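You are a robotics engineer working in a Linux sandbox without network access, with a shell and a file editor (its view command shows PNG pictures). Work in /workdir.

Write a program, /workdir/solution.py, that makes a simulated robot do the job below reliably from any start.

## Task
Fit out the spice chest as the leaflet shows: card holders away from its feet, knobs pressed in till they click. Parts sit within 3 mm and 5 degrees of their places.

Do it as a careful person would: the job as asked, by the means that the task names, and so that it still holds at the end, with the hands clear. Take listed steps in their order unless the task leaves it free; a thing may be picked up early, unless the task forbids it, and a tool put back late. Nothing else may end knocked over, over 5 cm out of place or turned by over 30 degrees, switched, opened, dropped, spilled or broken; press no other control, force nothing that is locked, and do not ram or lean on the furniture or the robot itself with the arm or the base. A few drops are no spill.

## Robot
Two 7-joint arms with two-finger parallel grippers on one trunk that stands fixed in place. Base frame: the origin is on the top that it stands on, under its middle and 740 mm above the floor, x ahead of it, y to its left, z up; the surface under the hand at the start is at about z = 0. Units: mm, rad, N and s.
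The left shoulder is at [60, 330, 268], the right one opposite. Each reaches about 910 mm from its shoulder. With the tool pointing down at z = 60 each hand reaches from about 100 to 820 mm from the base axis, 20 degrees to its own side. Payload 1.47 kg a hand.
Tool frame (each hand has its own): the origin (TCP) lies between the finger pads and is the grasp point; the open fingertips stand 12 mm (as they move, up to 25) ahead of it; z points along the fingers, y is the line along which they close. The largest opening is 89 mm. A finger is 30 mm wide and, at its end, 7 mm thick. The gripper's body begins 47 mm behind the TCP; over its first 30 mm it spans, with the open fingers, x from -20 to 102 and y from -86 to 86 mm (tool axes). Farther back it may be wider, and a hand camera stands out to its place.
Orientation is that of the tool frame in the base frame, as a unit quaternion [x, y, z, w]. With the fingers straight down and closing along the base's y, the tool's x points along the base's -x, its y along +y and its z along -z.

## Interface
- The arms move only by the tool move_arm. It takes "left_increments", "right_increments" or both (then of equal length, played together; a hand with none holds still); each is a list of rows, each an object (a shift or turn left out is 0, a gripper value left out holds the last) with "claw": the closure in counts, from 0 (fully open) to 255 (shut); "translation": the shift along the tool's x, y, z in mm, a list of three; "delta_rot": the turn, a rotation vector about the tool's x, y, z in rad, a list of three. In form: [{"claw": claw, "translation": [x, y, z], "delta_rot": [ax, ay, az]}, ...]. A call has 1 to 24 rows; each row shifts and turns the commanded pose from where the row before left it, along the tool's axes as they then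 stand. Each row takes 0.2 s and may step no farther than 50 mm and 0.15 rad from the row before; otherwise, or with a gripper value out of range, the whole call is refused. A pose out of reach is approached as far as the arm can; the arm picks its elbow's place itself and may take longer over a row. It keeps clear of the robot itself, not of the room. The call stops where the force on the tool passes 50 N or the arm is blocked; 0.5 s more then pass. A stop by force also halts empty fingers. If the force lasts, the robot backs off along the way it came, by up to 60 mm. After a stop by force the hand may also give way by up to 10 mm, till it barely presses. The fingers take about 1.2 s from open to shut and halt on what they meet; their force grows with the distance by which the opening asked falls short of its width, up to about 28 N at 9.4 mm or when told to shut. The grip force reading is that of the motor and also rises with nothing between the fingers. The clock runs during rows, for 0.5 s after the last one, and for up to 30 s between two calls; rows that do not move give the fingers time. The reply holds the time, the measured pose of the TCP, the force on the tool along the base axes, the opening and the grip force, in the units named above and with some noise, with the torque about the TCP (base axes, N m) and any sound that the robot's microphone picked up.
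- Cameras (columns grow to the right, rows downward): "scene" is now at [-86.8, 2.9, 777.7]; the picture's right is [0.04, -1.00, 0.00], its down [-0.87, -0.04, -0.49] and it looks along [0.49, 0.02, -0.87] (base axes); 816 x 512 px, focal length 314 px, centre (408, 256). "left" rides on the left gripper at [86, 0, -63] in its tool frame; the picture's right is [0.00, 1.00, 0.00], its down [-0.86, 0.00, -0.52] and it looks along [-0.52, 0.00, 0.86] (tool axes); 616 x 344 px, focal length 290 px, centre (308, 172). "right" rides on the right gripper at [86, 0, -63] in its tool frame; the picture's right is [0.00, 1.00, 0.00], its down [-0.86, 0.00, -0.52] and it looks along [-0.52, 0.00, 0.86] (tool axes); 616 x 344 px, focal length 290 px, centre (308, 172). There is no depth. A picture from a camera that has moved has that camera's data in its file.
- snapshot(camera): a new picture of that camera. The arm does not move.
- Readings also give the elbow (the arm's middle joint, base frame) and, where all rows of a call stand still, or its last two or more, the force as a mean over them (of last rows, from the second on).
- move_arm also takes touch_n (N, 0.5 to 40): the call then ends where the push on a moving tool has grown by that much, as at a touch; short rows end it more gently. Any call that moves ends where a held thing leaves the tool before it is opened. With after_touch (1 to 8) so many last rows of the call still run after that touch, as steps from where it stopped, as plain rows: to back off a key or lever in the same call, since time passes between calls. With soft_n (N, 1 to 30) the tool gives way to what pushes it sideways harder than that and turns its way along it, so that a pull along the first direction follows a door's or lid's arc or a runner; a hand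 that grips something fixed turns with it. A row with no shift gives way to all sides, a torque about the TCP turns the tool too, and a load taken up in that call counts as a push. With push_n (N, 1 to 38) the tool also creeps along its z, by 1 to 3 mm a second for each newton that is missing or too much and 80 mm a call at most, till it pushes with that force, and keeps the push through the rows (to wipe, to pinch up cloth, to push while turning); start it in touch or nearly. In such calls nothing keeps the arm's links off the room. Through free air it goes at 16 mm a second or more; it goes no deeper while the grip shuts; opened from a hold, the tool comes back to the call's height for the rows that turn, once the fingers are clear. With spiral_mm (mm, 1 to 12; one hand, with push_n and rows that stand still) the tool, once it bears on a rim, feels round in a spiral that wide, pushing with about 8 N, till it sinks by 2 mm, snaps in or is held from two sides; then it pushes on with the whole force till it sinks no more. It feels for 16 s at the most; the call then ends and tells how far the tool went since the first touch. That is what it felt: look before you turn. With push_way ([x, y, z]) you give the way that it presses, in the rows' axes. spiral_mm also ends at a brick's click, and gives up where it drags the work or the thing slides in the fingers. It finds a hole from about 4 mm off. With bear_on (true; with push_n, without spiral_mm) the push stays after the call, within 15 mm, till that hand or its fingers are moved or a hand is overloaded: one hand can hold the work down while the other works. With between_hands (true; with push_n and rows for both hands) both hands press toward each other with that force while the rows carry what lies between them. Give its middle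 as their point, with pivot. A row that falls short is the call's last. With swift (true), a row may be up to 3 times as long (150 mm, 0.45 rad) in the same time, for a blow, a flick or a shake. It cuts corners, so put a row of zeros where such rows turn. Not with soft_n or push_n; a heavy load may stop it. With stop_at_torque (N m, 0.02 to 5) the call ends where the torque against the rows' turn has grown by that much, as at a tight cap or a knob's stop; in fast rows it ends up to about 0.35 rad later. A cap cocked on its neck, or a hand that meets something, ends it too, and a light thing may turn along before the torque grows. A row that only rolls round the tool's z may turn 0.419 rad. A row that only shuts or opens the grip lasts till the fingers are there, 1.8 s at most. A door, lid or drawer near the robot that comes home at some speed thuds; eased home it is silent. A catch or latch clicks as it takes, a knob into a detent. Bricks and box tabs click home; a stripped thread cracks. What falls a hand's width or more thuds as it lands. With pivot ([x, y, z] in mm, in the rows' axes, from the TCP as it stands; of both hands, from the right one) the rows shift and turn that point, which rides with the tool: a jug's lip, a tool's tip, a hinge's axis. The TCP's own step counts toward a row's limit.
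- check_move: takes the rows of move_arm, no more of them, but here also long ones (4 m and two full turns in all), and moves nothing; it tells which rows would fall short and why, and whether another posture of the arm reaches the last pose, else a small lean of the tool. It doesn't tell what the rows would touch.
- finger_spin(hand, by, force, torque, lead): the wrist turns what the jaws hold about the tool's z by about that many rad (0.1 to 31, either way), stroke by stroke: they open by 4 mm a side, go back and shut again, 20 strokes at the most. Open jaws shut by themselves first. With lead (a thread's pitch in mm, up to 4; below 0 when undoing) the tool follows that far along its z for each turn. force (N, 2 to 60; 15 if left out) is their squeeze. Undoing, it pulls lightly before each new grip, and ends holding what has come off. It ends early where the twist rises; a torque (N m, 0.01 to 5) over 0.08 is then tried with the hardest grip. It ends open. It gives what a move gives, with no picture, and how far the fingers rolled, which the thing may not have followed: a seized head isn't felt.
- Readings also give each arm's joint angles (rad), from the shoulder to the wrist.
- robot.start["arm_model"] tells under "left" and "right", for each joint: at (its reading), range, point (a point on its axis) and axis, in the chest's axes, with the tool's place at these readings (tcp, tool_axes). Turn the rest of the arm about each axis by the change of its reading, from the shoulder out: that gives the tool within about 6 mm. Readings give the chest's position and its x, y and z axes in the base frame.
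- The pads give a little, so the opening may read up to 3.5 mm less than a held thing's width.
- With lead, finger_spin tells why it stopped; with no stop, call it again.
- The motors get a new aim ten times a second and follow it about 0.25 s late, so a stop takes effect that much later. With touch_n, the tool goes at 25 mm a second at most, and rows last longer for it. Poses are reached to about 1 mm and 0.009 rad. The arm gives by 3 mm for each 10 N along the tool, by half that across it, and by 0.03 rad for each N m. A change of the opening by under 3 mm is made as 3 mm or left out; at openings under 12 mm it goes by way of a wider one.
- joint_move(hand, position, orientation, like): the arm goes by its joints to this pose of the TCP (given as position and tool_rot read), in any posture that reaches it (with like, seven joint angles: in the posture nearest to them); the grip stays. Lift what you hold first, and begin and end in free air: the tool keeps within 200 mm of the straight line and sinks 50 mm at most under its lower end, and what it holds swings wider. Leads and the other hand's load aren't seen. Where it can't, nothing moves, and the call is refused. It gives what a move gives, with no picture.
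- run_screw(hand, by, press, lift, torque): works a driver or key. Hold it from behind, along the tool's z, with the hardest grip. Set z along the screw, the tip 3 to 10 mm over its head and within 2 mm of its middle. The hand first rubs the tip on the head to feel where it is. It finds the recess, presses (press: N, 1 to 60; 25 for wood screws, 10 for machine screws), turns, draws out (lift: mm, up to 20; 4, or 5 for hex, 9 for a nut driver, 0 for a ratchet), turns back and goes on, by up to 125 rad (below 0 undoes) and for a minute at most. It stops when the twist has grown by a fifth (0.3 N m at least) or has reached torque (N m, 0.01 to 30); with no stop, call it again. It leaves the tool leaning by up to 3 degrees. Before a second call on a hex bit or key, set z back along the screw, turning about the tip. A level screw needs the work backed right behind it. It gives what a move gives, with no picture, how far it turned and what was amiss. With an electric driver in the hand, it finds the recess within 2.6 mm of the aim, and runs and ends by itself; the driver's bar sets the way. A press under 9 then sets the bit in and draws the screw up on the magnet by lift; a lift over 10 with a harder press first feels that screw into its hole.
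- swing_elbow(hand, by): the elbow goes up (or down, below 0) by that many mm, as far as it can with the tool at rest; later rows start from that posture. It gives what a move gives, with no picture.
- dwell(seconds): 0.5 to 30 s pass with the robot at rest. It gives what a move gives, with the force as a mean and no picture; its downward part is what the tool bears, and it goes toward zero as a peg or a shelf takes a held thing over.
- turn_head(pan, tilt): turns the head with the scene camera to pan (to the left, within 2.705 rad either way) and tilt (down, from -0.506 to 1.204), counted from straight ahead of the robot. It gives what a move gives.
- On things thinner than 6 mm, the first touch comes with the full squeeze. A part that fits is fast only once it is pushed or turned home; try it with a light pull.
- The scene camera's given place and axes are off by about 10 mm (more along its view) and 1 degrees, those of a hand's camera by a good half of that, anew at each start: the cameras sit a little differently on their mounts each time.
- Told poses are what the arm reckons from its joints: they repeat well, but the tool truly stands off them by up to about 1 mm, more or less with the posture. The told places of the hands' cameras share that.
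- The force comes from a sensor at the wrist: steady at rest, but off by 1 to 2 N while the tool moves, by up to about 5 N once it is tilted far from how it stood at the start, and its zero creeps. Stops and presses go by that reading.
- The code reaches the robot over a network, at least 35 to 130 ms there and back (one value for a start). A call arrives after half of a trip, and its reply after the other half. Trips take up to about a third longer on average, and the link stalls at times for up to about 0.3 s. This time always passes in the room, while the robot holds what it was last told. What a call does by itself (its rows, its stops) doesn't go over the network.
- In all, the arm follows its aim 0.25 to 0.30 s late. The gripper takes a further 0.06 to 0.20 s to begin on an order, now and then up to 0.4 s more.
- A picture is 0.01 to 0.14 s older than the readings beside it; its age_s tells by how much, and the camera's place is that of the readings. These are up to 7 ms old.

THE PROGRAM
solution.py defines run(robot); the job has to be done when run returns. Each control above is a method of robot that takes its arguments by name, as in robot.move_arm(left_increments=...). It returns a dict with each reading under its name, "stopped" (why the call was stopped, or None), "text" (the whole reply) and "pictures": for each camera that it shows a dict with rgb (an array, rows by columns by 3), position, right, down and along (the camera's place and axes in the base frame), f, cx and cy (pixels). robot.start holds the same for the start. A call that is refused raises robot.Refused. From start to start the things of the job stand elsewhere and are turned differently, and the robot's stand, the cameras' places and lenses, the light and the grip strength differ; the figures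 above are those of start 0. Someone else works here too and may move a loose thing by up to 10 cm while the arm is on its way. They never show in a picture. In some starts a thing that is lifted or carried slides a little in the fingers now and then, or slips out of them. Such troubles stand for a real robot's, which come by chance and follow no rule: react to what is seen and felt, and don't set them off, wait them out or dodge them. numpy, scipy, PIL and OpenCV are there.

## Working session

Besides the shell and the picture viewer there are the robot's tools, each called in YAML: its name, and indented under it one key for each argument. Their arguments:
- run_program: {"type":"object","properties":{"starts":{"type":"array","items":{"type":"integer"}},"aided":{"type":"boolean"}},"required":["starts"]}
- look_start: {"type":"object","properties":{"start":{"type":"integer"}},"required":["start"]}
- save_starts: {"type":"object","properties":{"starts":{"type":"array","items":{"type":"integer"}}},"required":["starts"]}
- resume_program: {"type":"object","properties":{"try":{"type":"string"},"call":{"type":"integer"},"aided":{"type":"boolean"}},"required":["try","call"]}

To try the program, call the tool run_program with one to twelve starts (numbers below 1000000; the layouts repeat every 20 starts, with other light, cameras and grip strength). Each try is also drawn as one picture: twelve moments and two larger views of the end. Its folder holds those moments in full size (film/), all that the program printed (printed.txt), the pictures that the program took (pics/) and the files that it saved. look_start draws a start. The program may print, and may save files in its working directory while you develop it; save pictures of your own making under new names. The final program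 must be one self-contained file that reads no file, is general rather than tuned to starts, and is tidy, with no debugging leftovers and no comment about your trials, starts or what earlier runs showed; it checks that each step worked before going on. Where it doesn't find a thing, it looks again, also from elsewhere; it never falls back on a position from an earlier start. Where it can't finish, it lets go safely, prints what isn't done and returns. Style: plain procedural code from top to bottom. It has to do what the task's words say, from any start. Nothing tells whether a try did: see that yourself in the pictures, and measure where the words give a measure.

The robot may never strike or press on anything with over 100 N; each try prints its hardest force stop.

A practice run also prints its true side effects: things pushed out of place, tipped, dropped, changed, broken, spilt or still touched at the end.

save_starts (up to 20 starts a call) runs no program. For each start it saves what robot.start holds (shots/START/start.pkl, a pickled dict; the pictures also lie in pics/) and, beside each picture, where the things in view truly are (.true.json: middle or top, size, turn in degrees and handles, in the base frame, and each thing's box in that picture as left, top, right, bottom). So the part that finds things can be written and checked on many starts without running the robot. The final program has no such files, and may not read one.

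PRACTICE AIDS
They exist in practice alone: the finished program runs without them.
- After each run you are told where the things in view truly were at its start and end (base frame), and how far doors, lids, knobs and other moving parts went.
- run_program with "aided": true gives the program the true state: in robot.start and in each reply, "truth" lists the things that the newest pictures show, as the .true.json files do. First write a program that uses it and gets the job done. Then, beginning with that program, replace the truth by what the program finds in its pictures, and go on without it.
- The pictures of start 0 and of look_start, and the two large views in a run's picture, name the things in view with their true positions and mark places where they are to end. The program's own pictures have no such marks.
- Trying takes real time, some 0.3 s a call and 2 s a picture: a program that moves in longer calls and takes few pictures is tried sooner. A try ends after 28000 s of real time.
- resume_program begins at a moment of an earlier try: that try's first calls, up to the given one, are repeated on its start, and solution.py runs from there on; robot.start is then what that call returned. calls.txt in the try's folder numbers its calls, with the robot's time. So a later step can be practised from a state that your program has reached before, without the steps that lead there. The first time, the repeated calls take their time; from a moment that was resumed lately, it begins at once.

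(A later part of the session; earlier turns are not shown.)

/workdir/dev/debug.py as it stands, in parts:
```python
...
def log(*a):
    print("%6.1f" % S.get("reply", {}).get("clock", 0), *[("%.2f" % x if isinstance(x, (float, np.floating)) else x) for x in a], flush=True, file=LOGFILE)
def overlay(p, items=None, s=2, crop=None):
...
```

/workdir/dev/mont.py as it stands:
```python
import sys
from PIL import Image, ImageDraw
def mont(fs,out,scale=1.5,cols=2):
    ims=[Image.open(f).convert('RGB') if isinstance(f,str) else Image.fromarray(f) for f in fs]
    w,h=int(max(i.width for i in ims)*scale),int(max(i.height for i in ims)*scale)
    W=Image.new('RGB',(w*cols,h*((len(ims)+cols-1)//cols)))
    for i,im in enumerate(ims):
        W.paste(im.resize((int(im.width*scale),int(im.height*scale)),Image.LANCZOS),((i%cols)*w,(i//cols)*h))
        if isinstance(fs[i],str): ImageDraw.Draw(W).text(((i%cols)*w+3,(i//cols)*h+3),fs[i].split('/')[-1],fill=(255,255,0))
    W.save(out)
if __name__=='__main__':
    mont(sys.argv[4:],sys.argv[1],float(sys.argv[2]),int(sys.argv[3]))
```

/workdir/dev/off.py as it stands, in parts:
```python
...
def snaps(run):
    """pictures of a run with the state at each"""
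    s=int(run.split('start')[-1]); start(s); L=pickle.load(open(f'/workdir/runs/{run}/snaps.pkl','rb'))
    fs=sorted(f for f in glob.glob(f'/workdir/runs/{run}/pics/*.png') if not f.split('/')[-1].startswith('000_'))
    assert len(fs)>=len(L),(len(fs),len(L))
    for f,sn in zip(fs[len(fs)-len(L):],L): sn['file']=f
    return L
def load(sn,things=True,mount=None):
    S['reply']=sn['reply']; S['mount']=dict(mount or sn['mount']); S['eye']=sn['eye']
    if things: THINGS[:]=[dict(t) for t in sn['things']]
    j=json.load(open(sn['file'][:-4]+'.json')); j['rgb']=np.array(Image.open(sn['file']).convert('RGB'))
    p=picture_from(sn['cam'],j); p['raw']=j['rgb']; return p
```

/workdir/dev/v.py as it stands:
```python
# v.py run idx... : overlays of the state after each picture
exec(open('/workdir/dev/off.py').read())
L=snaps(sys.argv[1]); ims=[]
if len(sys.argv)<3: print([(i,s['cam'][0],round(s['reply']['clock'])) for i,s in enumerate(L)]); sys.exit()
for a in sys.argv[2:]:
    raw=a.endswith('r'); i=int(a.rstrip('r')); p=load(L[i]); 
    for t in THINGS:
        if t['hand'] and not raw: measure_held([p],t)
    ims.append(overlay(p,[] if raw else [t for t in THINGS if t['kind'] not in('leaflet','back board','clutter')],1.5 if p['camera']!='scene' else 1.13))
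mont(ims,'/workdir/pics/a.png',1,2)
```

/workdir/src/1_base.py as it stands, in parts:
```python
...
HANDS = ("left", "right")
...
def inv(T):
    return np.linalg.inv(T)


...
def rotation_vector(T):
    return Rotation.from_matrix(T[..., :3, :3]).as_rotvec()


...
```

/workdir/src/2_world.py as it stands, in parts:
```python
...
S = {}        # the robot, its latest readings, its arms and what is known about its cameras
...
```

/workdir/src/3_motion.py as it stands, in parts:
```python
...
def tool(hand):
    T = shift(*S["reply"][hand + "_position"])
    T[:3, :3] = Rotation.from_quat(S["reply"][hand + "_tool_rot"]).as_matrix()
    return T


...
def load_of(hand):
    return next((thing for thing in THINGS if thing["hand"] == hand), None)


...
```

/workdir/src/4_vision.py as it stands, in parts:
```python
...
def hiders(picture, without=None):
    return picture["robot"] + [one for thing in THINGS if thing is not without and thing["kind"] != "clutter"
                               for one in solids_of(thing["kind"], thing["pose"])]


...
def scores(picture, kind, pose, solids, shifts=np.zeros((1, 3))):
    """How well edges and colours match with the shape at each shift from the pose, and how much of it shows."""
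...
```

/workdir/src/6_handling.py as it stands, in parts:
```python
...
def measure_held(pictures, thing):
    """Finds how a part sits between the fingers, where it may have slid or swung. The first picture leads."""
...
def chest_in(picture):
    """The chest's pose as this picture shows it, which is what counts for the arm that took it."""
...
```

```bash
cd /workdir && sed -n 333,338p runs/022_start6/log.txt | cut -c1-170; sed -n 292,297p runs/022_start1/log.txt | cut -c1-170; grep -h "gripped\|PLAN knob" runs/022_*/log.txt | grep -A1 "False" | cut -c1-150 | grep -v "^--"; grep -h "in place? knob" runs/022_*/log.txt | cut -c1-100
```

```text
1236.6 PLAN knob left False 7.02 [378.3  109.82   6.85] -> [188.24  -6.79   6.85] lean 0 width 26.58
1245.9    before grip knob 0.79 1.00 [1.74 0.91 0.17] 1.44
1251.1    table at -1.10 [-0.5  0.1 -0.2]
1253.4    gripped 18.80 [-0.44  0.25 -0.82]
1254.6 TROUBLE the fingers did not get hold of the knob
1267.7 inspect knob -> knob 0.84 0.84 [433.22 -86.69   6.85] [-0.97  0.    0.24] 66
1111.8 PLAN knob left False 7.04 [ 278.29 -113.69    6.85] -> [186.42 -50.     6.85] lean 0 width 26.58
1120.9    before grip knob 0.92 1.00 [-0.84  0.5   0.5 ] 1.03
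1126.1    table at -1.53 [-0.2 -0.5  1.4]
1128.4    gripped 18.50 [-0.22 -0.22  0.82]
1129.7 TROUBLE the fingers did not get hold of the knob
1137.9 PLAN knob left True 1.34 [470.98  -6.3    6.85] -> [473.83 247.06  80.  ] lean 53 width 19.00
 730.7 PLAN knob left False 4.52 [ 178.39 -118.74    6.85] -> [188.24  -6.79   6.85] lean 0 width 19.00
 746.0    gripped 18.40 [-0.74  0.42  0.35]
 888.7 PLAN knob left False 4.52 [ 416.41 -172.65    6.85] -> [238.24  -6.79   6.85] lean 0 width 19.00
 910.7    gripped 18.40 [-0.75  0.4   0.17]
1152.3 PLAN knob left False 5.81 [463.51  64.7    6.85] -> [238.24  -6.79   6.85] lean 0 width 19.00
1206.0 PLAN knob left False 5.79 [462.96  64.45   6.85] -> [238.24  -6.79   6.85] lean 0 width 19.00
1221.6    gripped 18.40 [-0.78  0.34  0.62]
 824.9 PLAN knob left False 4.54 [ 314.89 -205.56    6.85] -> [300.   -13.58   6.85] lean 0 width 19.00
 844.5    gripped 18.50 [-0.49 -0.43  0.31]
 930.0 PLAN knob right False 4.54 [478.49  16.62   6.85] -> [186.42  50.     6.85] lean 0 width 19.00
 951.2    gripped 18.50 [ 0.59 -0.32 -0.01]
1020.7 PLAN knob left False 4.54 [ 384.71 -234.4     6.85] -> [300.   -13.58   6.85] lean 0 width 19.00
1037.7    gripped 18.50 [-0.41 -0.14  0.32]
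1111.8 PLAN knob left False 7.04 [ 278.29 -113.69    6.85] -> [186.42 -50.     6.85] lean 0 width 26.58
1128.4    gripped 18.50 [-0.22 -0.22  0.82]
 756.5 PLAN knob left False 4.51 [585.55 122.5    6.85] -> [ 388.24 -206.79    6.85] lean 0 width 19.00
 778.5    gripped 18.50 [ 0.03 -0.13 -0.23]
 928.9 PLAN knob left False 8.79 [855.55  63.45   6.85] -> [ 400.   -186.42    6.85] lean 45 width 29.78
 950.2    gripped 29.90 [-0.25 -0.17  0.72]
1201.8 PLAN knob right False 10.47 [375.56   1.86  86.85] -> [ 393.21 -211.76    6.85] lean 0 width 19.00
1301.9 PLAN knob left False 7.99 [329.52  15.07  86.85] -> [ 388.24 -206.79    6.85] lean 0 width 26.58
1427.2 PLAN knob left True 1.07 [457.28 101.1   86.85] -> [459.88  69.15  80.  ] lean 38 width 19.00
1884.0 PLAN knob left False 4.51 [447.8  104.05  86.85] -> [ 388.24 -206.79    6.85] lean 0 width 19.00
1902.6    gripped 0.00 [ 0.44 -0.16  0.15]
1938.5 PLAN knob left False 4.51 [466.77 101.33  86.85] -> [ 388.24 -206.79    6.85] lean 0 width 19.00
1957.1    gripped 0.00 [ 0.36 -0.15  0.13]
 920.8 PLAN knob left False 9.16 [106.2  201.19   6.85] -> [188.24  -6.79   6.85] lean 30 width 29.78
 940.4    gripped 29.50 [-0.49  0.16 -0.19]
1088.8 PLAN knob left False 4.52 [507.69  46.03   6.85] -> [188.24  -6.79   6.85] lean 0 width 19.00
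1107.8    gripped 18.50 [ 0.04  0.2  -0.68]
1236.6 PLAN knob left False 7.02 [378.3  109.82   6.85] -> [188.24  -6.79   6.85] lean 0 width 26.58
1253.4    gripped 18.80 [-0.44  0.25 -0.82]
1336.5 PLAN knob left False 7.52 [383.62 110.6    6.85] -> [188.24  -6.79   6.85] lean 15 width 23.46
1355.1 PLAN knob left False 7.52 [383.62 110.6    6.85] -> [188.24  -6.79   6.85] lean 15 width 20.48
1369.8    gripped 19.20 [-0.75  0.49 -0.87]
 706.5    in place? knob 0.81 0.94 [ 0.26 -0.2   1.  ]
 809.9    in place? knob 0.81 0.92 [-1.   -1.87  1.  ]
 867.7    in place? knob 0.79 0.92 [-1.1  -2.44  1.  ]
 986.3    in place? knob 0.81 0.92 [-0.51 -1.54  1.  ]
1109.1    in place? knob 0.82 0.92 [-0.66 -1.89  1.  ]
1284.5    in place? knob 0.80 0.92 [-1.41 -0.48  1.  ]
 800.1    in place? knob 0.82 0.93 [ 0.78 -0.77  1.  ]
 910.5    in place? knob 0.83 0.94 [ 0.08 -0.37  1.  ]
 726.7    in place? knob 0.77 0.94 [-0.3  -0.49  1.  ]
 848.0    in place? knob 0.85 0.94 [ 0.1  -0.49  1.  ]
 907.2    in place? knob 0.86 0.94 [-0.    0.07  1.  ]
1012.8    in place? knob 0.81 0.94 [-0.14  0.02  1.  ]
1064.7    in place? knob 0.77 0.93 [-0.75  0.12  1.  ]
1002.9    in place? knob 0.81 0.94 [ 0.31 -1.49  1.  ]
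1066.0    in place? knob 0.84 0.94 [ 1.19 -1.11  1.  ]
1167.1    in place? knob 0.82 0.93 [ 0.64 -0.41  1.  ]
1217.3    in place? knob 0.78 0.93 [-0.98 -0.85  1.  ]
1305.0    in place? knob 0.81 0.94 [ 1.16 -0.45  1.  ]
1436.1    in place? knob 0.86 0.94 [-0.17 -0.12  1.  ]
```

```bash
cd /workdir && cat > dev/pecks.py <<'EOF'
import sys,glob,re
for f in sorted(sum((glob.glob(f'/workdir/runs/{a}*/log.txt') for a in sys.argv[1:]),[])):
    out=[];n=0;held=''
    for l in open(f):
        if 'PLAN' in l: n=0; kind=' '.join(l.split()[2:4]); kind=''.join(w[:2] for w in kind.split())
        if 'peck' in l: n+=1
        if 'DONE' in l: out.append(f'{kind}:{n}')
        if 'TROUBLE' in l: out.append(f'!{n}')
    print(f.split('/')[-2],' '.join(out))
EOF
python3 dev/pecks.py 022 017 016; grep -h " held " runs/022_*/log.txt | cut -c1-120 | sort -k3,4 -s | awk '{$1="";print}'
```

```text
016_start0 !36
016_start2 !36
017_start0 
017_start2 !0
022_start0 lodi:1 shdi:1 shdi:1 !0 dedr:1 dedr:1 dedr:1 shdr:1 shdr:1 shdr:1 knri:1 knle:1 knle:1 knle:4 !0 knle:1 !0 knle:1
022_start1 lodi:1 shdi:2 shdi:1 dedr:1 dedr:1 dedr:1 !0 !0 shdr:1 !0 shdr:1 shdr:1 !0 knri:1 knle:1 !0 !0 !0 !0
022_start2 
022_start3 lodi:1 shdi:4 shdi:1 dedr:1 dedr:1 dedr:1 shdr:1 shdr:1 shdr:1 knri:1 knle:1 knri:2 knri:1 knle:1 !0 !0 !0 !0 !0 !0 !0 !0 !0 !0 !0 !0
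022_start4 lodi:1 shdi:1 shdi:1 dedr:1 dedr:1
022_start6 !0 lodi:17 shdi:2 shdi:1 !30 !0 dedr:1 dedr:1 dedr:1 shdr:1 shdr:1 shdr:1 knle:1 knri:1 knle:1 knle:1 !0 knle:1 !0 knle:3
 held deep drawer 0.77 0.97 [-0.15 -0.02 0.21] [0.05 0.14 0.05]
 held deep drawer 0.67 0.91 [0.28 0.36 0.07] [-0.05 0.49 0.03]
 held deep drawer 0.61 0.89 [-0.15 0.04 -0.51] [0.02 0.21 0.2 ]
 held deep drawer 0.67 0.86 [ 0.87 -0.57 -0.54] [-0.08 0.39 0.15]
 held deep drawer 0.66 0.89 [-0.28 -0.93 0.58] [-0.13 0.27 0.16]
 held deep drawer 0.68 0.93 [ 0.37 0.26 -0.15] [0.03 0.27 0.18]
 held deep drawer 0.79 0.95 [ 0.63 -0.1 -0.26] [ 0.02 0.41 -0.02]
 held deep drawer 0.91 0.97 [-0.27 0.39 0.62] [-0.05 0.47 0.06]
 held deep drawer 0.65 0.77 [ 1.24 -0.84 -0.72] [-0.01 0.23 -0.02]
 held deep drawer 0.77 0.95 [-0.43 0.21 0.35] [-0.18 -0.05 -0.11]
 held deep drawer 0.66 0.68 [ 0.71 -0.93 -0.85] [ 0.12 -0.26 -0.07]
 held deep drawer 0.73 0.85 [-0.35 1.59 -0.32] [0.11 0.53 0.01]
 held deep drawer 0.77 0.94 [0.21 0.02 5.76] [ 0.02 -0.01 0.03]
 held deep drawer 0.59 0.64 [-1.66 -0.08 4.93] [ 0.01 -3.8 -0.05]
 held deep drawer 0.59 0.63 [-1.58 -0.15 4.76] [ 0.01 -3.85 -0.08]
 held deep drawer 0.60 0.63 [-1.67 -0.2 4.72] [-0.03 -3.73 -0.14]
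 held deep drawer 0.79 0.93 [ 2.58 -0.83 2.2 ] [ 0.07 -2.52 -0.05]
 held deep drawer 0.65 0.89 [ 0.87 -1.49 -0.27] [-0.02 0.18 0. ]
 held deep drawer 0.71 0.88 [-0.7 0.97 3.48] [ 0.15 0.82 -0.01]
 held deep drawer 0.92 0.92 [ 9.29 0.61 -1.28] [-0.27 -0.04 0.17]
 held deep drawer 0.64 0.82 [0.27 0.45 0.54] [ 0.19 -0.25 0.01]
 held knob 0.50 0.79 [-2.06 0.24 -0.35] [-0.08 0.84 0.06]
 held knob 0.60 0.78 [ 0.04 -0.16 0.31] [ 0.03 0.26 -0.02]
 held knob 0.62 0.68 [-0.92 0.89 -0.67] [-0.03 7.7 0.04]
 held knob 0.62 0.82 [ 0.88 -0.39 -1.71] [ 0.06 0.91 -0.05]
 held knob 0.65 0.70 [-0.36 0.64 -1.08] [-0.05 0.83 0.04]
 held knob 0.67 0.80 [ 0.94 -1.3 1.15] [ 0.11 -1.05 -0.09]
 held knob 0.69 0.79 [ 0.32 0.34 -0.21] [ 0.01 1.15 -0.01]
 held knob 0.70 0.85 [-0.23 0.21 -0.13] [-0.08 1.62 0.07]
 held knob 0.71 0.66 [0.24 1.23 0.11] [-0.08 0.55 0.06]
 held knob 0.72 0.84 [-1.15 0.86 -0.68] [-0.08 0.28 0.06]
 held knob 0.73 0.81 [-1.15 1.18 -0.48] [-0.04 1.65 0.03]
 held knob 0.74 0.75 [ 0.27 -0.15 -0.56] [-0.02 -0.38 0.02]
 held knob 0.75 0.96 [ 1.51 -0.3 0.55] [ 0.04 1.58 -0.02]
 held knob 0.76 0.96 [-1.52 0.4 0.77] [-0.08 1.35 0.06]
 held knob 0.76 0.72 [-1.08 -0.68 0.44] [ 0.02 -0.34 -0.01]
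 held knob 0.79 0.86 [-0.68 1.11 -0.18] [-0. 2.02 -0. ]
 held knob 0.81 0.81 [-0.12 -0.23 0.34] [-0.08 2.69 0.06]
 held knob 0.83 0.95 [-1.81 0.24 -0.22] [-0.03 1.49 0.03]
 held knob 0.83 0.77 [ 0.62 -0.86 -0.36] [-0. 1.88 0. ]
 held long divider 0.78 0.75 [-0.19 0.77 0.74] [ 0.43 -0.04 -0.06]
 held long divider 0.80 0.89 [ 6.43 0.14 -1.03] [0.2 0.17 0.01]
 held long divider 0.81 0.77 [ 0.36 0.16 -0.11] [-0.04 -0.15 -0.17]
 held long divider 0.79 0.82 [-0.63 -0.06 -0.3 ] [-0.21 0.4 -0.08]
 held long divider 0.84 0.64 [ 0.67 -1.23 0.28] [-0.21 0.3 0.27]
 held long divider 0.84 0.68 [ 0.84 -1.72 -0.05] [-0.28 0.26 0.3 ]
 held shallow drawer 0.69 0.86 [-0.06 1.69 0.14] [-0.01 0.16 0.07]
 held shallow drawer 0.72 0.92 [ 1.09 -0.12 -0.42] [-0.14 0.27 0.16]
 held shallow drawer 0.59 0.62 [4.34 0.22 4.35] [-0.13 -0.06 -0.04]
 held shallow drawer 0.84 0.94 [-0.3 0.15 -0.07] [-0.06 0.42 0.05]
 held shallow drawer 0.81 0.99 [ 1.15 -0.09 -0.42] [0.1 0.09 0.06]
 held shallow drawer 0.68 0.88 [ 0.63 -0.96 -0.17] [0.01 0.22 0.09]
 held shallow drawer 0.71 0.89 [ 0.02 -1.09 -0.38] [-0.07 0.18 0.08]
 held shallow drawer 0.69 0.89 [ 0.38 -0.73 0.32] [-0.22 0.56 0.04]
 held shallow drawer 0.66 0.84 [-0.34 -0.79 -0.38] [-0.3 0.68 0.06]
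 held shallow drawer 0.69 0.91 [0.54 0.08 0.09] [-0.06 0.03 0.01]
 held shallow drawer 0.72 0.77 [ 0.67 -0.73 0.38] [-0.06 0.27 -0.08]
 held shallow drawer 0.77 0.97 [ 0.89 0.48 -0.43] [-0.08 0.28 -0.01]
 held shallow drawer 0.69 0.90 [ 1.38 -1.48 -1.29] [ 0.02 0.39 -0.01]
 held shallow drawer 0.78 0.91 [ 0.54 -0.22 0.38] [ 0.1 0.64 -0.17]
 held shallow drawer 0.68 0.90 [0.61 1.13 0.65] [-0.06 0.24 -0.05]
 held short divider 0.80 0.64 [ 1.05 0.34 -0.61] [-0.18 -0.16 -0. ]
 held short divider 0.80 0.77 [-0.76 0.92 -0.23] [-0.15 -0. 0.18]
 held short divider 0.81 0.76 [ 0.83 -0.15 -1.75] [-0.16 -0.08 -0.08]
 held short divider 0.78 0.78 [-0.8 -0.55 -1.98] [ 0.05 0.03 -0.15]
 held short divider 0.79 0.78 [-1.37 0.5 -1.02] [-0.04 0.21 0.13]
 held short divider 0.79 0.62 [-0.84 0.25 -0.68] [-0.16 -0.32 -0.13]
 held short divider 0.81 0.75 [-3.06 0.04 0.14] [-0.32 0.14 0.09]
 held short divider 0.82 0.79 [-4.01 0.3 -0.12] [-0.37 -0.05 0.2 ]
 held short divider 0.78 0.79 [ 0.43 -1.11 -2.05] [ 0.07 0.15 -0. ]
 held short divider 0.78 0.75 [-1.32 -0.97 -1.26] [ 0.03 -0.18 -0.09]
 STOP: stopped in row 4 (left hand): the held thing left the tool; the commanded pose is now the measured one
```

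```bash
cd /workdir && python3 dev/v.py 022_start6 | tr -d ' ' | fold -w 200 | head -4; cat > dev/r2.py <<'EOF'
exec(open('/workdir/dev/off.py').read())
L=snaps('022_start6')
idx=lambda t:min(range(len(L)),key=lambda i:abs(L[i]['reply']['clock']-t))
ims=[]
for t in (117.8,121.5):
    p=load(L[idx(t)]); c=chest_in(p); th=load_of('left')
    ims.append(overlay(p,[('chest',c),(th['kind'],th['pose'])],2))
    print(p['pose'][:3,3],p['pose'][:3,2])
mont(ims,'/workdir/pics/a.png',1,1)
EOF
python3 dev/r2.py
```

```text
[(0,'s',8),(1,'l',14),(2,'l',18),(3,'l',25),(4,'l',27),(5,'r',36),(6,'r',40),(7,'r',46),(8,'r',50),(9,'s',55),(10,'l',62),(11,'l',68),(12,'s',74),(13,'l',86),(14,'s',94),(15,'l',98),(16,'l',106),(17,'
l',118),(18,'r',122),(19,'l',154),(20,'r',158),(21,'r',200),(22,'s',215),(23,'l',222),(24,'l',234),(25,'r',240),(26,'r',268),(27,'s',284),(28,'l',291),(29,'l',302),(30,'r',308),(31,'r',334),(32,'s',34
8),(33,'r',354),(34,'l',364),(35,'l',370),(36,'l',383),(37,'l',411),(38,'l',441),(39,'l',475),(40,'s',491),(41,'l',496),(42,'s',511),(43,'l',516),(44,'l',521),(45,'l',532),(46,'l',546),(47,'s',560),(4
8,'l',566),(49,'r',580),(50,'r',594),(51,'r',609),(52,'s',625),(53,'l',633),(54,'l',646),(55,'s',662),(56,'l',666),(57,'r',679),(58,'r',692),(59,'r',706),(60,'s',721),(61,'l',726),(62,'l',733),(63,'l'
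 117.8    chest 0.87 [ 0.21 -0.25  0.18] [ 0.05 -0.05 -0.03]
[250.05 337.83 271.68] [-0.   -0.01 -1.  ]
 121.5    chest 0.61 [ 0.24 -0.76 -0.39] [-0.04  0.11 -0.17]
[491.14 195.13 232.14] [-0.84  0.36 -0.41]
```

View /workdir/pics/a.png

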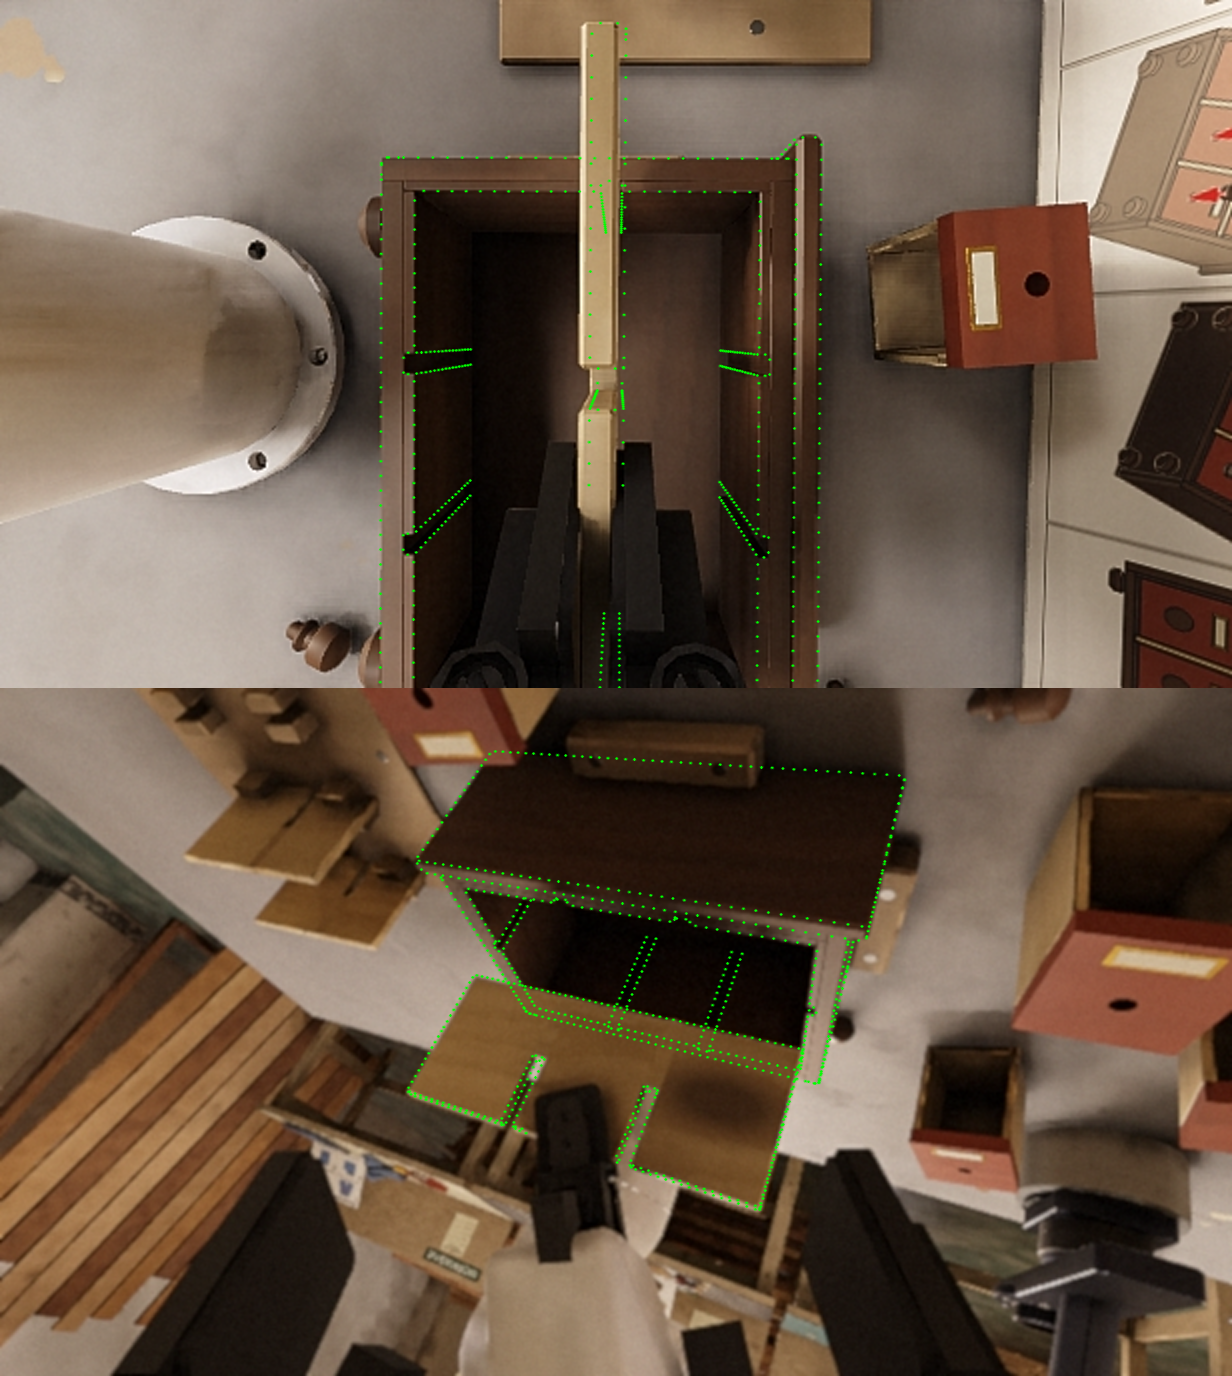

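```bash
cd /workdir && cat > dev/r2.py <<'EOF'
exec(open('/workdir/dev/off.py').read())
L=snaps('022_start6')
ims=[]
for i in (36,39):
    p=load(L[i]); th=load_of('left'); t=time.time(); measure_held([p],th); print(time.time()-t)
    ims.append(overlay(p,[(th['kind'],th['pose'])],2)); good=th['held']
p=load(L[36]); th=load_of('left'); print(scores(p,th['kind'],tool('left')@good,hiders(p,th))); th['held']=good; measure_held([p],th)
mont(ims,'/workdir/pics/a.png',1,1)
EOF
python3 dev/r2.py
```

```text
 382.6    held deep drawer 0.59 0.64 [-1.66 -0.08  4.93] [ 0.01 -3.8  -0.05]
0.4105861186981201
 474.9    held deep drawer 0.79 0.93 [ 2.58 -0.83  2.2 ] [ 0.07 -2.52 -0.05]
0.0951833724975586
(array([0.5]), array([0.96]))
 382.6    held deep drawer 0.64 0.89 [ 1.35 -1.46  2.45] [ 0.   -2.65 -0.05]
```

View /workdir/pics/a.png

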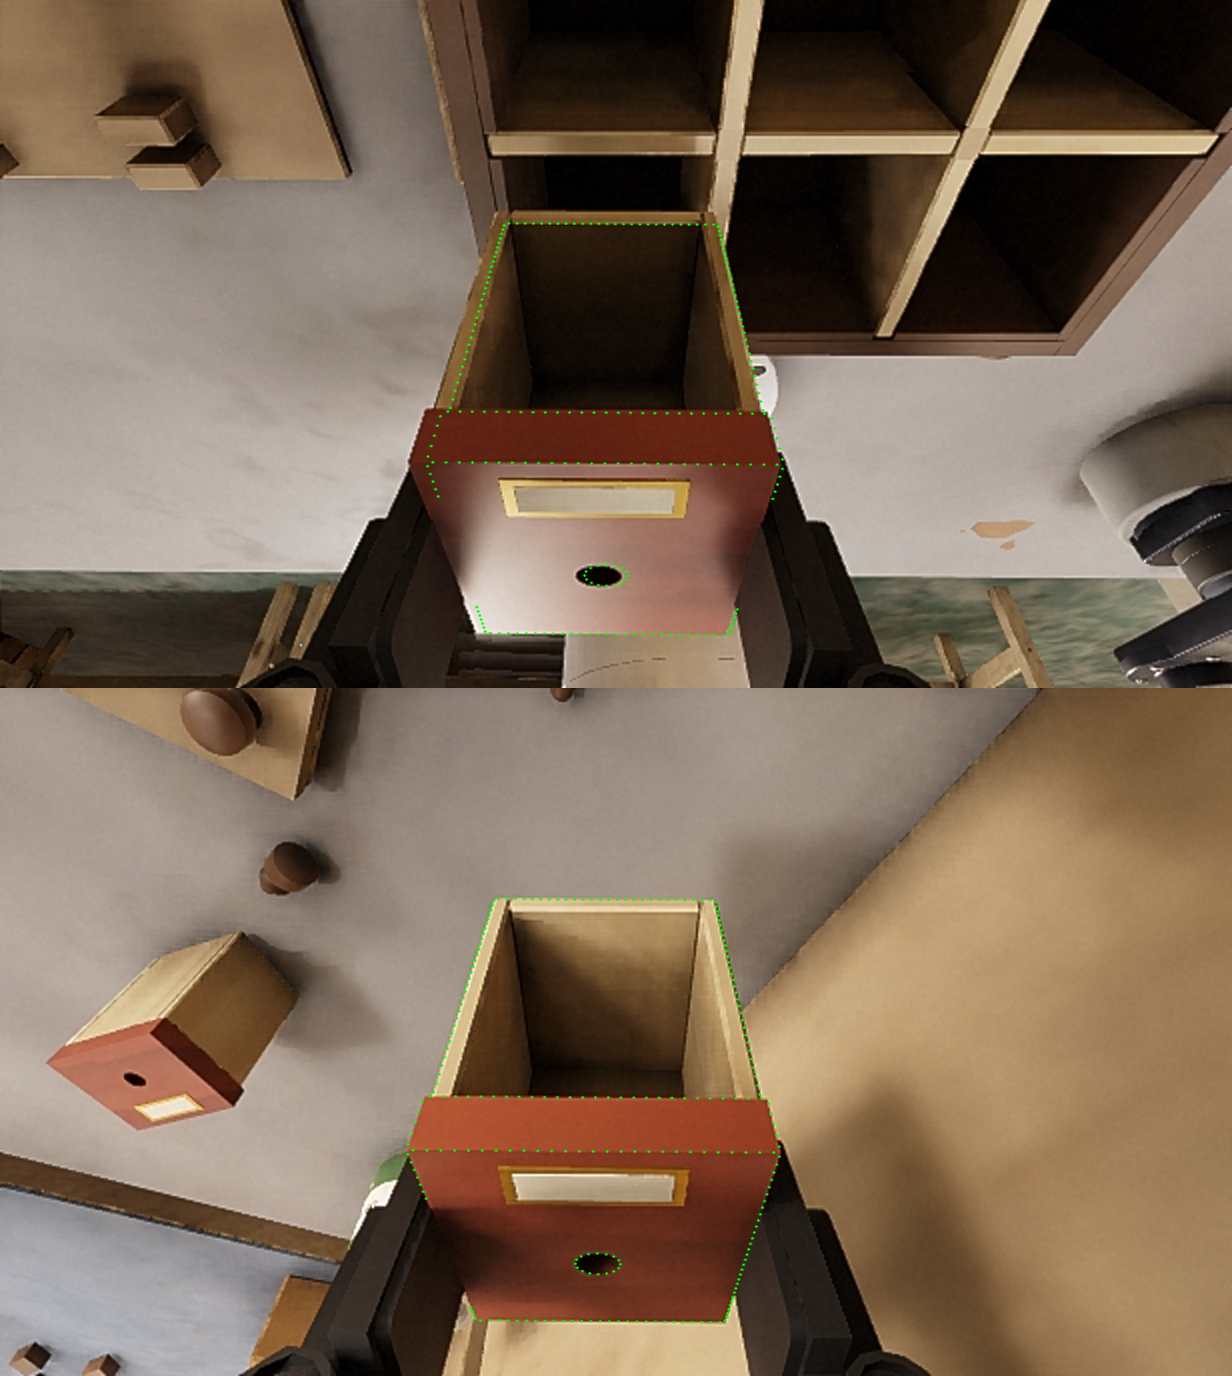

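```bash
cd /workdir && cat > dev/r3.py <<'EOF'
exec(open('/workdir/dev/off.py').read())
for run in ('022_start6','022_start1'):
    L=snaps(run); out=[]
    for i,sn in enumerate(L):
        if sn['cam'] in HANDS:
            j=json.load(open(sn['file'][:-4]+'.json')); S['reply']=sn['reply']
            T=np.eye(4); T[:3,:3]=np.transpose([j['right'],j['down'],j['along']]); T[:3,3]=j['position']
            E=inv(tool(sn['cam']))@T@inv(sn['eye'][sn['cam']])
            out.append(np.r_[E[:3,3],np.degrees(rotation_vector(E))])
            if i in (17,18,36,37,38,39) : print(i,out[-1],j.get('age_s'))
    out=np.array(out); print(run,out.mean(0),out.std(0),np.abs(out).max(0))
print(j.keys())
EOF
python3 dev/r3.py; sed -n 1,30p runs/022_start6/calls.txt | cut -c1-200
```

```text
17 [ 0.74 -1.42  0.49 -0.02 -0.11  0.02] 0.024
18 [ 0.4   1.34  0.99 -0.05 -0.19  0.11] 0.039
36 [-0.67 -1.48 -0.14 -0.08 -0.1  -0.1 ] 0.047
37 [-0.62 -1.71 -0.27 -0.17 -0.16 -0.12] 0.026
38 [-0.72 -1.7  -0.34 -0.13 -0.04 -0.14] 0.02
39 [ 0.55 -0.67 -0.48 -0.02  0.01 -0.02] 0.017
022_start6 [-0.26 -0.41 -0.02 -0.07 -0.1  -0.03] [0.55 0.88 0.35 0.08 0.09 0.06] [1.62 1.71 0.99 0.25 0.38 0.15]
18 [-0.61 -0.38  0.49 -0.09 -0.07 -0.02] 0.029
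36 [ 0.37 -0.91 -0.31 -0.22 -0.09 -0.04] 0.034
38 [ 0.73 -0.43 -0.38 -0.35 -0.17  0.06] 0.036
39 [-0.22 -0.34  0.15  0.   -0.07  0.01] 0.028
022_start1 [ 0.07 -0.54 -0.09 -0.15 -0.06  0.03] [0.4  0.42 0.28 0.1  0.08 0.06] [0.93 1.21 0.84 0.35 0.25 0.27]
dict_keys(['position', 'right', 'down', 'along', 'f', 'cx', 'cy', 'age_s'])
1 3.6 s joint_move
2 7.1 s joint_move
3 8.5 s turn_head
4 8.6 s snapshot
5 14.2 s joint_move
6 14.2 s snapshot
7 18.0 s joint_move
8 18.1 s snapshot
9 22.0 s joint_move
10 24.7 s joint_move
11 24.8 s snapshot
12 27.4 s joint_move
13 27.5 s snapshot
14 31.2 s joint_move
15 33.8 s joint_move
16 35.6 s joint_move
17 35.7 s snapshot
18 40.2 s joint_move
19 40.3 s snapshot
20 44.2 s joint_move
21 45.6 s joint_move
22 45.7 s snapshot
23 48.7 s joint_move
24 49.8 s joint_move
25 49.9 s snapshot
26 52.2 s joint_move
27 54.1 s joint_move
28 55.2 s turn_head
29 55.3 s snapshot
30 60.4 s joint_move
```

```bash
cd /workdir && cat > dev/r3.py <<'EOF'
exec(open('/workdir/dev/off.py').read())
for run in ('022_start6','022_start1','022_start3','022_start0'):
  L=snaps(run)
  for hand in HANDS:
    A=[];b=[];Ts=[];Cs=[]
    for i,sn in enumerate(L):
        if sn['cam']==hand:
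            j=json.load(open(sn['file'][:-4]+'.json')); S['reply']=sn['reply']
            C=np.eye(4); C[:3,:3]=Rotation.from_matrix(np.transpose([j['right'],j['down'],j['along']])).as_matrix(); C[:3,3]=j['position']
            T=tool(hand); A.append(np.hstack([T[:3,:3],np.eye(3)])); b.append(C[:3,3]-T[:3,3]); Ts.append(T); Cs.append(C)
    A=np.vstack(A); b=np.concatenate(b); x=np.linalg.lstsq(A,b,rcond=None)[0]; r=(b-A@x).reshape(-1,3)
    x0=np.linalg.lstsq(A[:,:3],b,rcond=None)[0]; r0=(b-A[:,:3]@x0).reshape(-1,3)
    print(run,hand,len(r),x,'res',r.std(0),' tool only',x0,r0.std(0), 'eye',sn['eye'][hand][:3,3])
    if run=='022_start6' and hand=='left':
        for T,rr in list(zip(Ts,r0))[:40]: print('   ',T[:3,3].round(),T[:3,2],rr)
EOF
python3 dev/r3.py
```

```text
022_start6 left 64 [ 86.21  -0.04 -63.18  -0.31   0.77   0.41] res [0.28 0.22 0.3 ]  tool only [ 86.02  -0.17 -63.5 ] [0.33 0.26 0.3 ] eye [ 86.37   0.83 -63.57]
    [307. 290. 236.] [-0.  0. -1.] [-0.27  0.81  0.04]
    [272. 347. 194.] [-0.29 -0.17 -0.94] [-0.1   1.04  0.02]
    [273. 233. 193.] [-0.29  0.17 -0.94] [-0.54  0.62  0.06]
    [310. 283. 193.] [-0.29 -0.17 -0.94] [-0.52  0.26  0.35]
    [319. 565. 194.] [ 0. -0. -1.] [-0.02  0.71  0.4 ]
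    [238. 561. 194.] [ 0.  0. -1.] [-0.43  1.15  0.24]
    [346. 559. 129.] [ 0.    0.5  -0.87] [-0.53  0.56 -0.34]
    [364. 557. 162.] [ 0. -0. -1.] [0.21 0.27 0.44]
    [345. 560. 129.] [-0.    0.5  -0.87] [-0.45  0.79 -0.36]
    [248. 293. 175.] [ 0.    0.5  -0.87] [-0.42  1.35  0.1 ]
    [248. 293. 176.] [-0.    0.49 -0.87] [0.1  1.08 0.25]
    [216. 562. 130.] [-0.    0.26 -0.97] [-0.75  0.18 -0.95]
    [243. 330. 177.] [-0.26 -0.   -0.97] [-0.14  0.52 -0.17]
    [279. 567. 131.] [-0.01 -0.   -1.  ] [-0.46  0.31  0.2 ]
    [239. 270. 176.] [ 0.  0. -1.] [ 0.13  0.46 -0.25]
    [126.  81. 150.] [-0.17  0.3  -0.94] [0.22 1.12 0.13]
    [ 94. 108. 128.] [-0.24 -0.1  -0.97] [-0.45  0.59 -0.09]
    [218. 359. 180.] [-0.26 -0.   -0.97] [-0.18  0.72  0.11]
    [218. 360. 185.] [-0.19 -0.   -0.98] [-0.08  1.08  0.11]
    [219. 360. 185.] [-0.2  -0.   -0.98] [-0.26  1.06  0.4 ]
    [548.   4. 197.] [ 0.1  -0.17 -0.98] [-0.26  0.99  0.38]
    [ 183. -157.  149.] [-0.17 -0.3  -0.94] [-1.04  0.38  0.02]
    [309. 108. 156.] [ 0.  0. -1.] [-0.02  0.56  0.6 ]
    [290. 109. 128.] [-0.26 -0.   -0.97] [-0.45  1.    0.63]
    [217. 360. 179.] [-0.26  0.   -0.97] [-0.47  0.62  0.23]
    [214. 359. 159.] [-0. -0. -1.] [ 0.08  0.78 -0.  ]
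    [542. -19. 156.] [-0.  0. -1.] [-1.07  0.72 -0.59]
    [ 157. -160.  122.] [-0.46 -0.54 -0.71] [-0.49  0.58 -0.07]
    [530. -12. 186.] [ 0.61  0.35 -0.71] [-0.49  0.77  0.04]
    [543. -19. 155.] [ 0. -0. -1.] [0.46 0.2  0.81]
    [ 444. -165.  157.] [ 0.  0. -1.] [0.01 0.59 0.03]
    [ 420. -164.  129.] [-0.19  0.18 -0.97] [-0.45  0.72 -0.54]
    [277. 360. 180.] [-0.26 -0.   -0.97] [-0.17  1.    0.33]
    [274. 360. 159.] [ 0.  0. -1.] [ 0.01  0.4  -0.07]
    [396. 376. 157.] [-0.  0. -1.] [-0.2   0.67  0.16]
    [386. 357. 128.] [ 0. -0. -1.] [-0.4   0.69  0.31]
    [274. 300. 180.] [-0.  0. -1.] [-0.38  0.74  0.3 ]
    [237.  24. 156.] [ 0.  0. -1.] [0.28 0.63 0.2 ]
    [114. 197.  80.] [ 0.    0.5  -0.86] [-0.55  1.18  0.14]
    [211.   2.  78.] [ 0.01 -0.   -1.  ] [-0.34  0.62  0.1 ]
022_start6 right 30 [ 86.29   0.03 -63.33  -0.21  -0.14   0.02] res [0.22 0.2  0.37]  tool only [ 86.18   0.07 -63.34] [0.24 0.2  0.38] eye [ 85.9  -0.4 -63.6]
022_start1 left 60 [ 86.24   0.07 -62.83   0.45   0.56   0.67] res [0.17 0.2  0.26]  tool only [ 86.18  -0.29 -63.49] [0.28 0.33 0.26] eye [ 85.97   0.5  -63.47]
022_start1 right 18 [ 86.21  -0.04 -63.18  -0.09   0.02   0.26] res [0.18 0.17 0.3 ]  tool only [ 86.21  -0.04 -63.42] [0.21 0.18 0.29] eye [ 86.3   0.2 -63.5]
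022_start3 left 94 [  23.64   26.46 -315.34 -126.03   -5.69 -129.25] res [267.26 129.98 231.99]  tool only [  -5.13   57.87 -193.34] [272.1  129.71 232.18] eye [ 86.4   0.4 -63.4]
022_start3 right 58 [-52.67  25.53 107.34 -32.1   21.35 245.87] res [243.23 108.36 212.83]  tool only [ -30.07   11.09 -127.96] [250.79 118.42 210.68] eye [ 86.23   0.   -63.23]
022_start0 left 51 [ 86.23   0.02 -63.29  -0.41  -0.66   0.32] res [0.24 0.22 0.32]  tool only [ 86.32   0.15 -63.54] [0.24 0.26 0.34] eye [ 86.7   -0.67 -63.7 ]
022_start0 right 38 [ 86.2    0.03 -63.26   0.07  -0.01   0.2 ] res [0.24 0.25 0.42]  tool only [ 86.21   0.03 -63.46] [0.24 0.26 0.42] eye [ 86.27  -0.07 -64.07]
```

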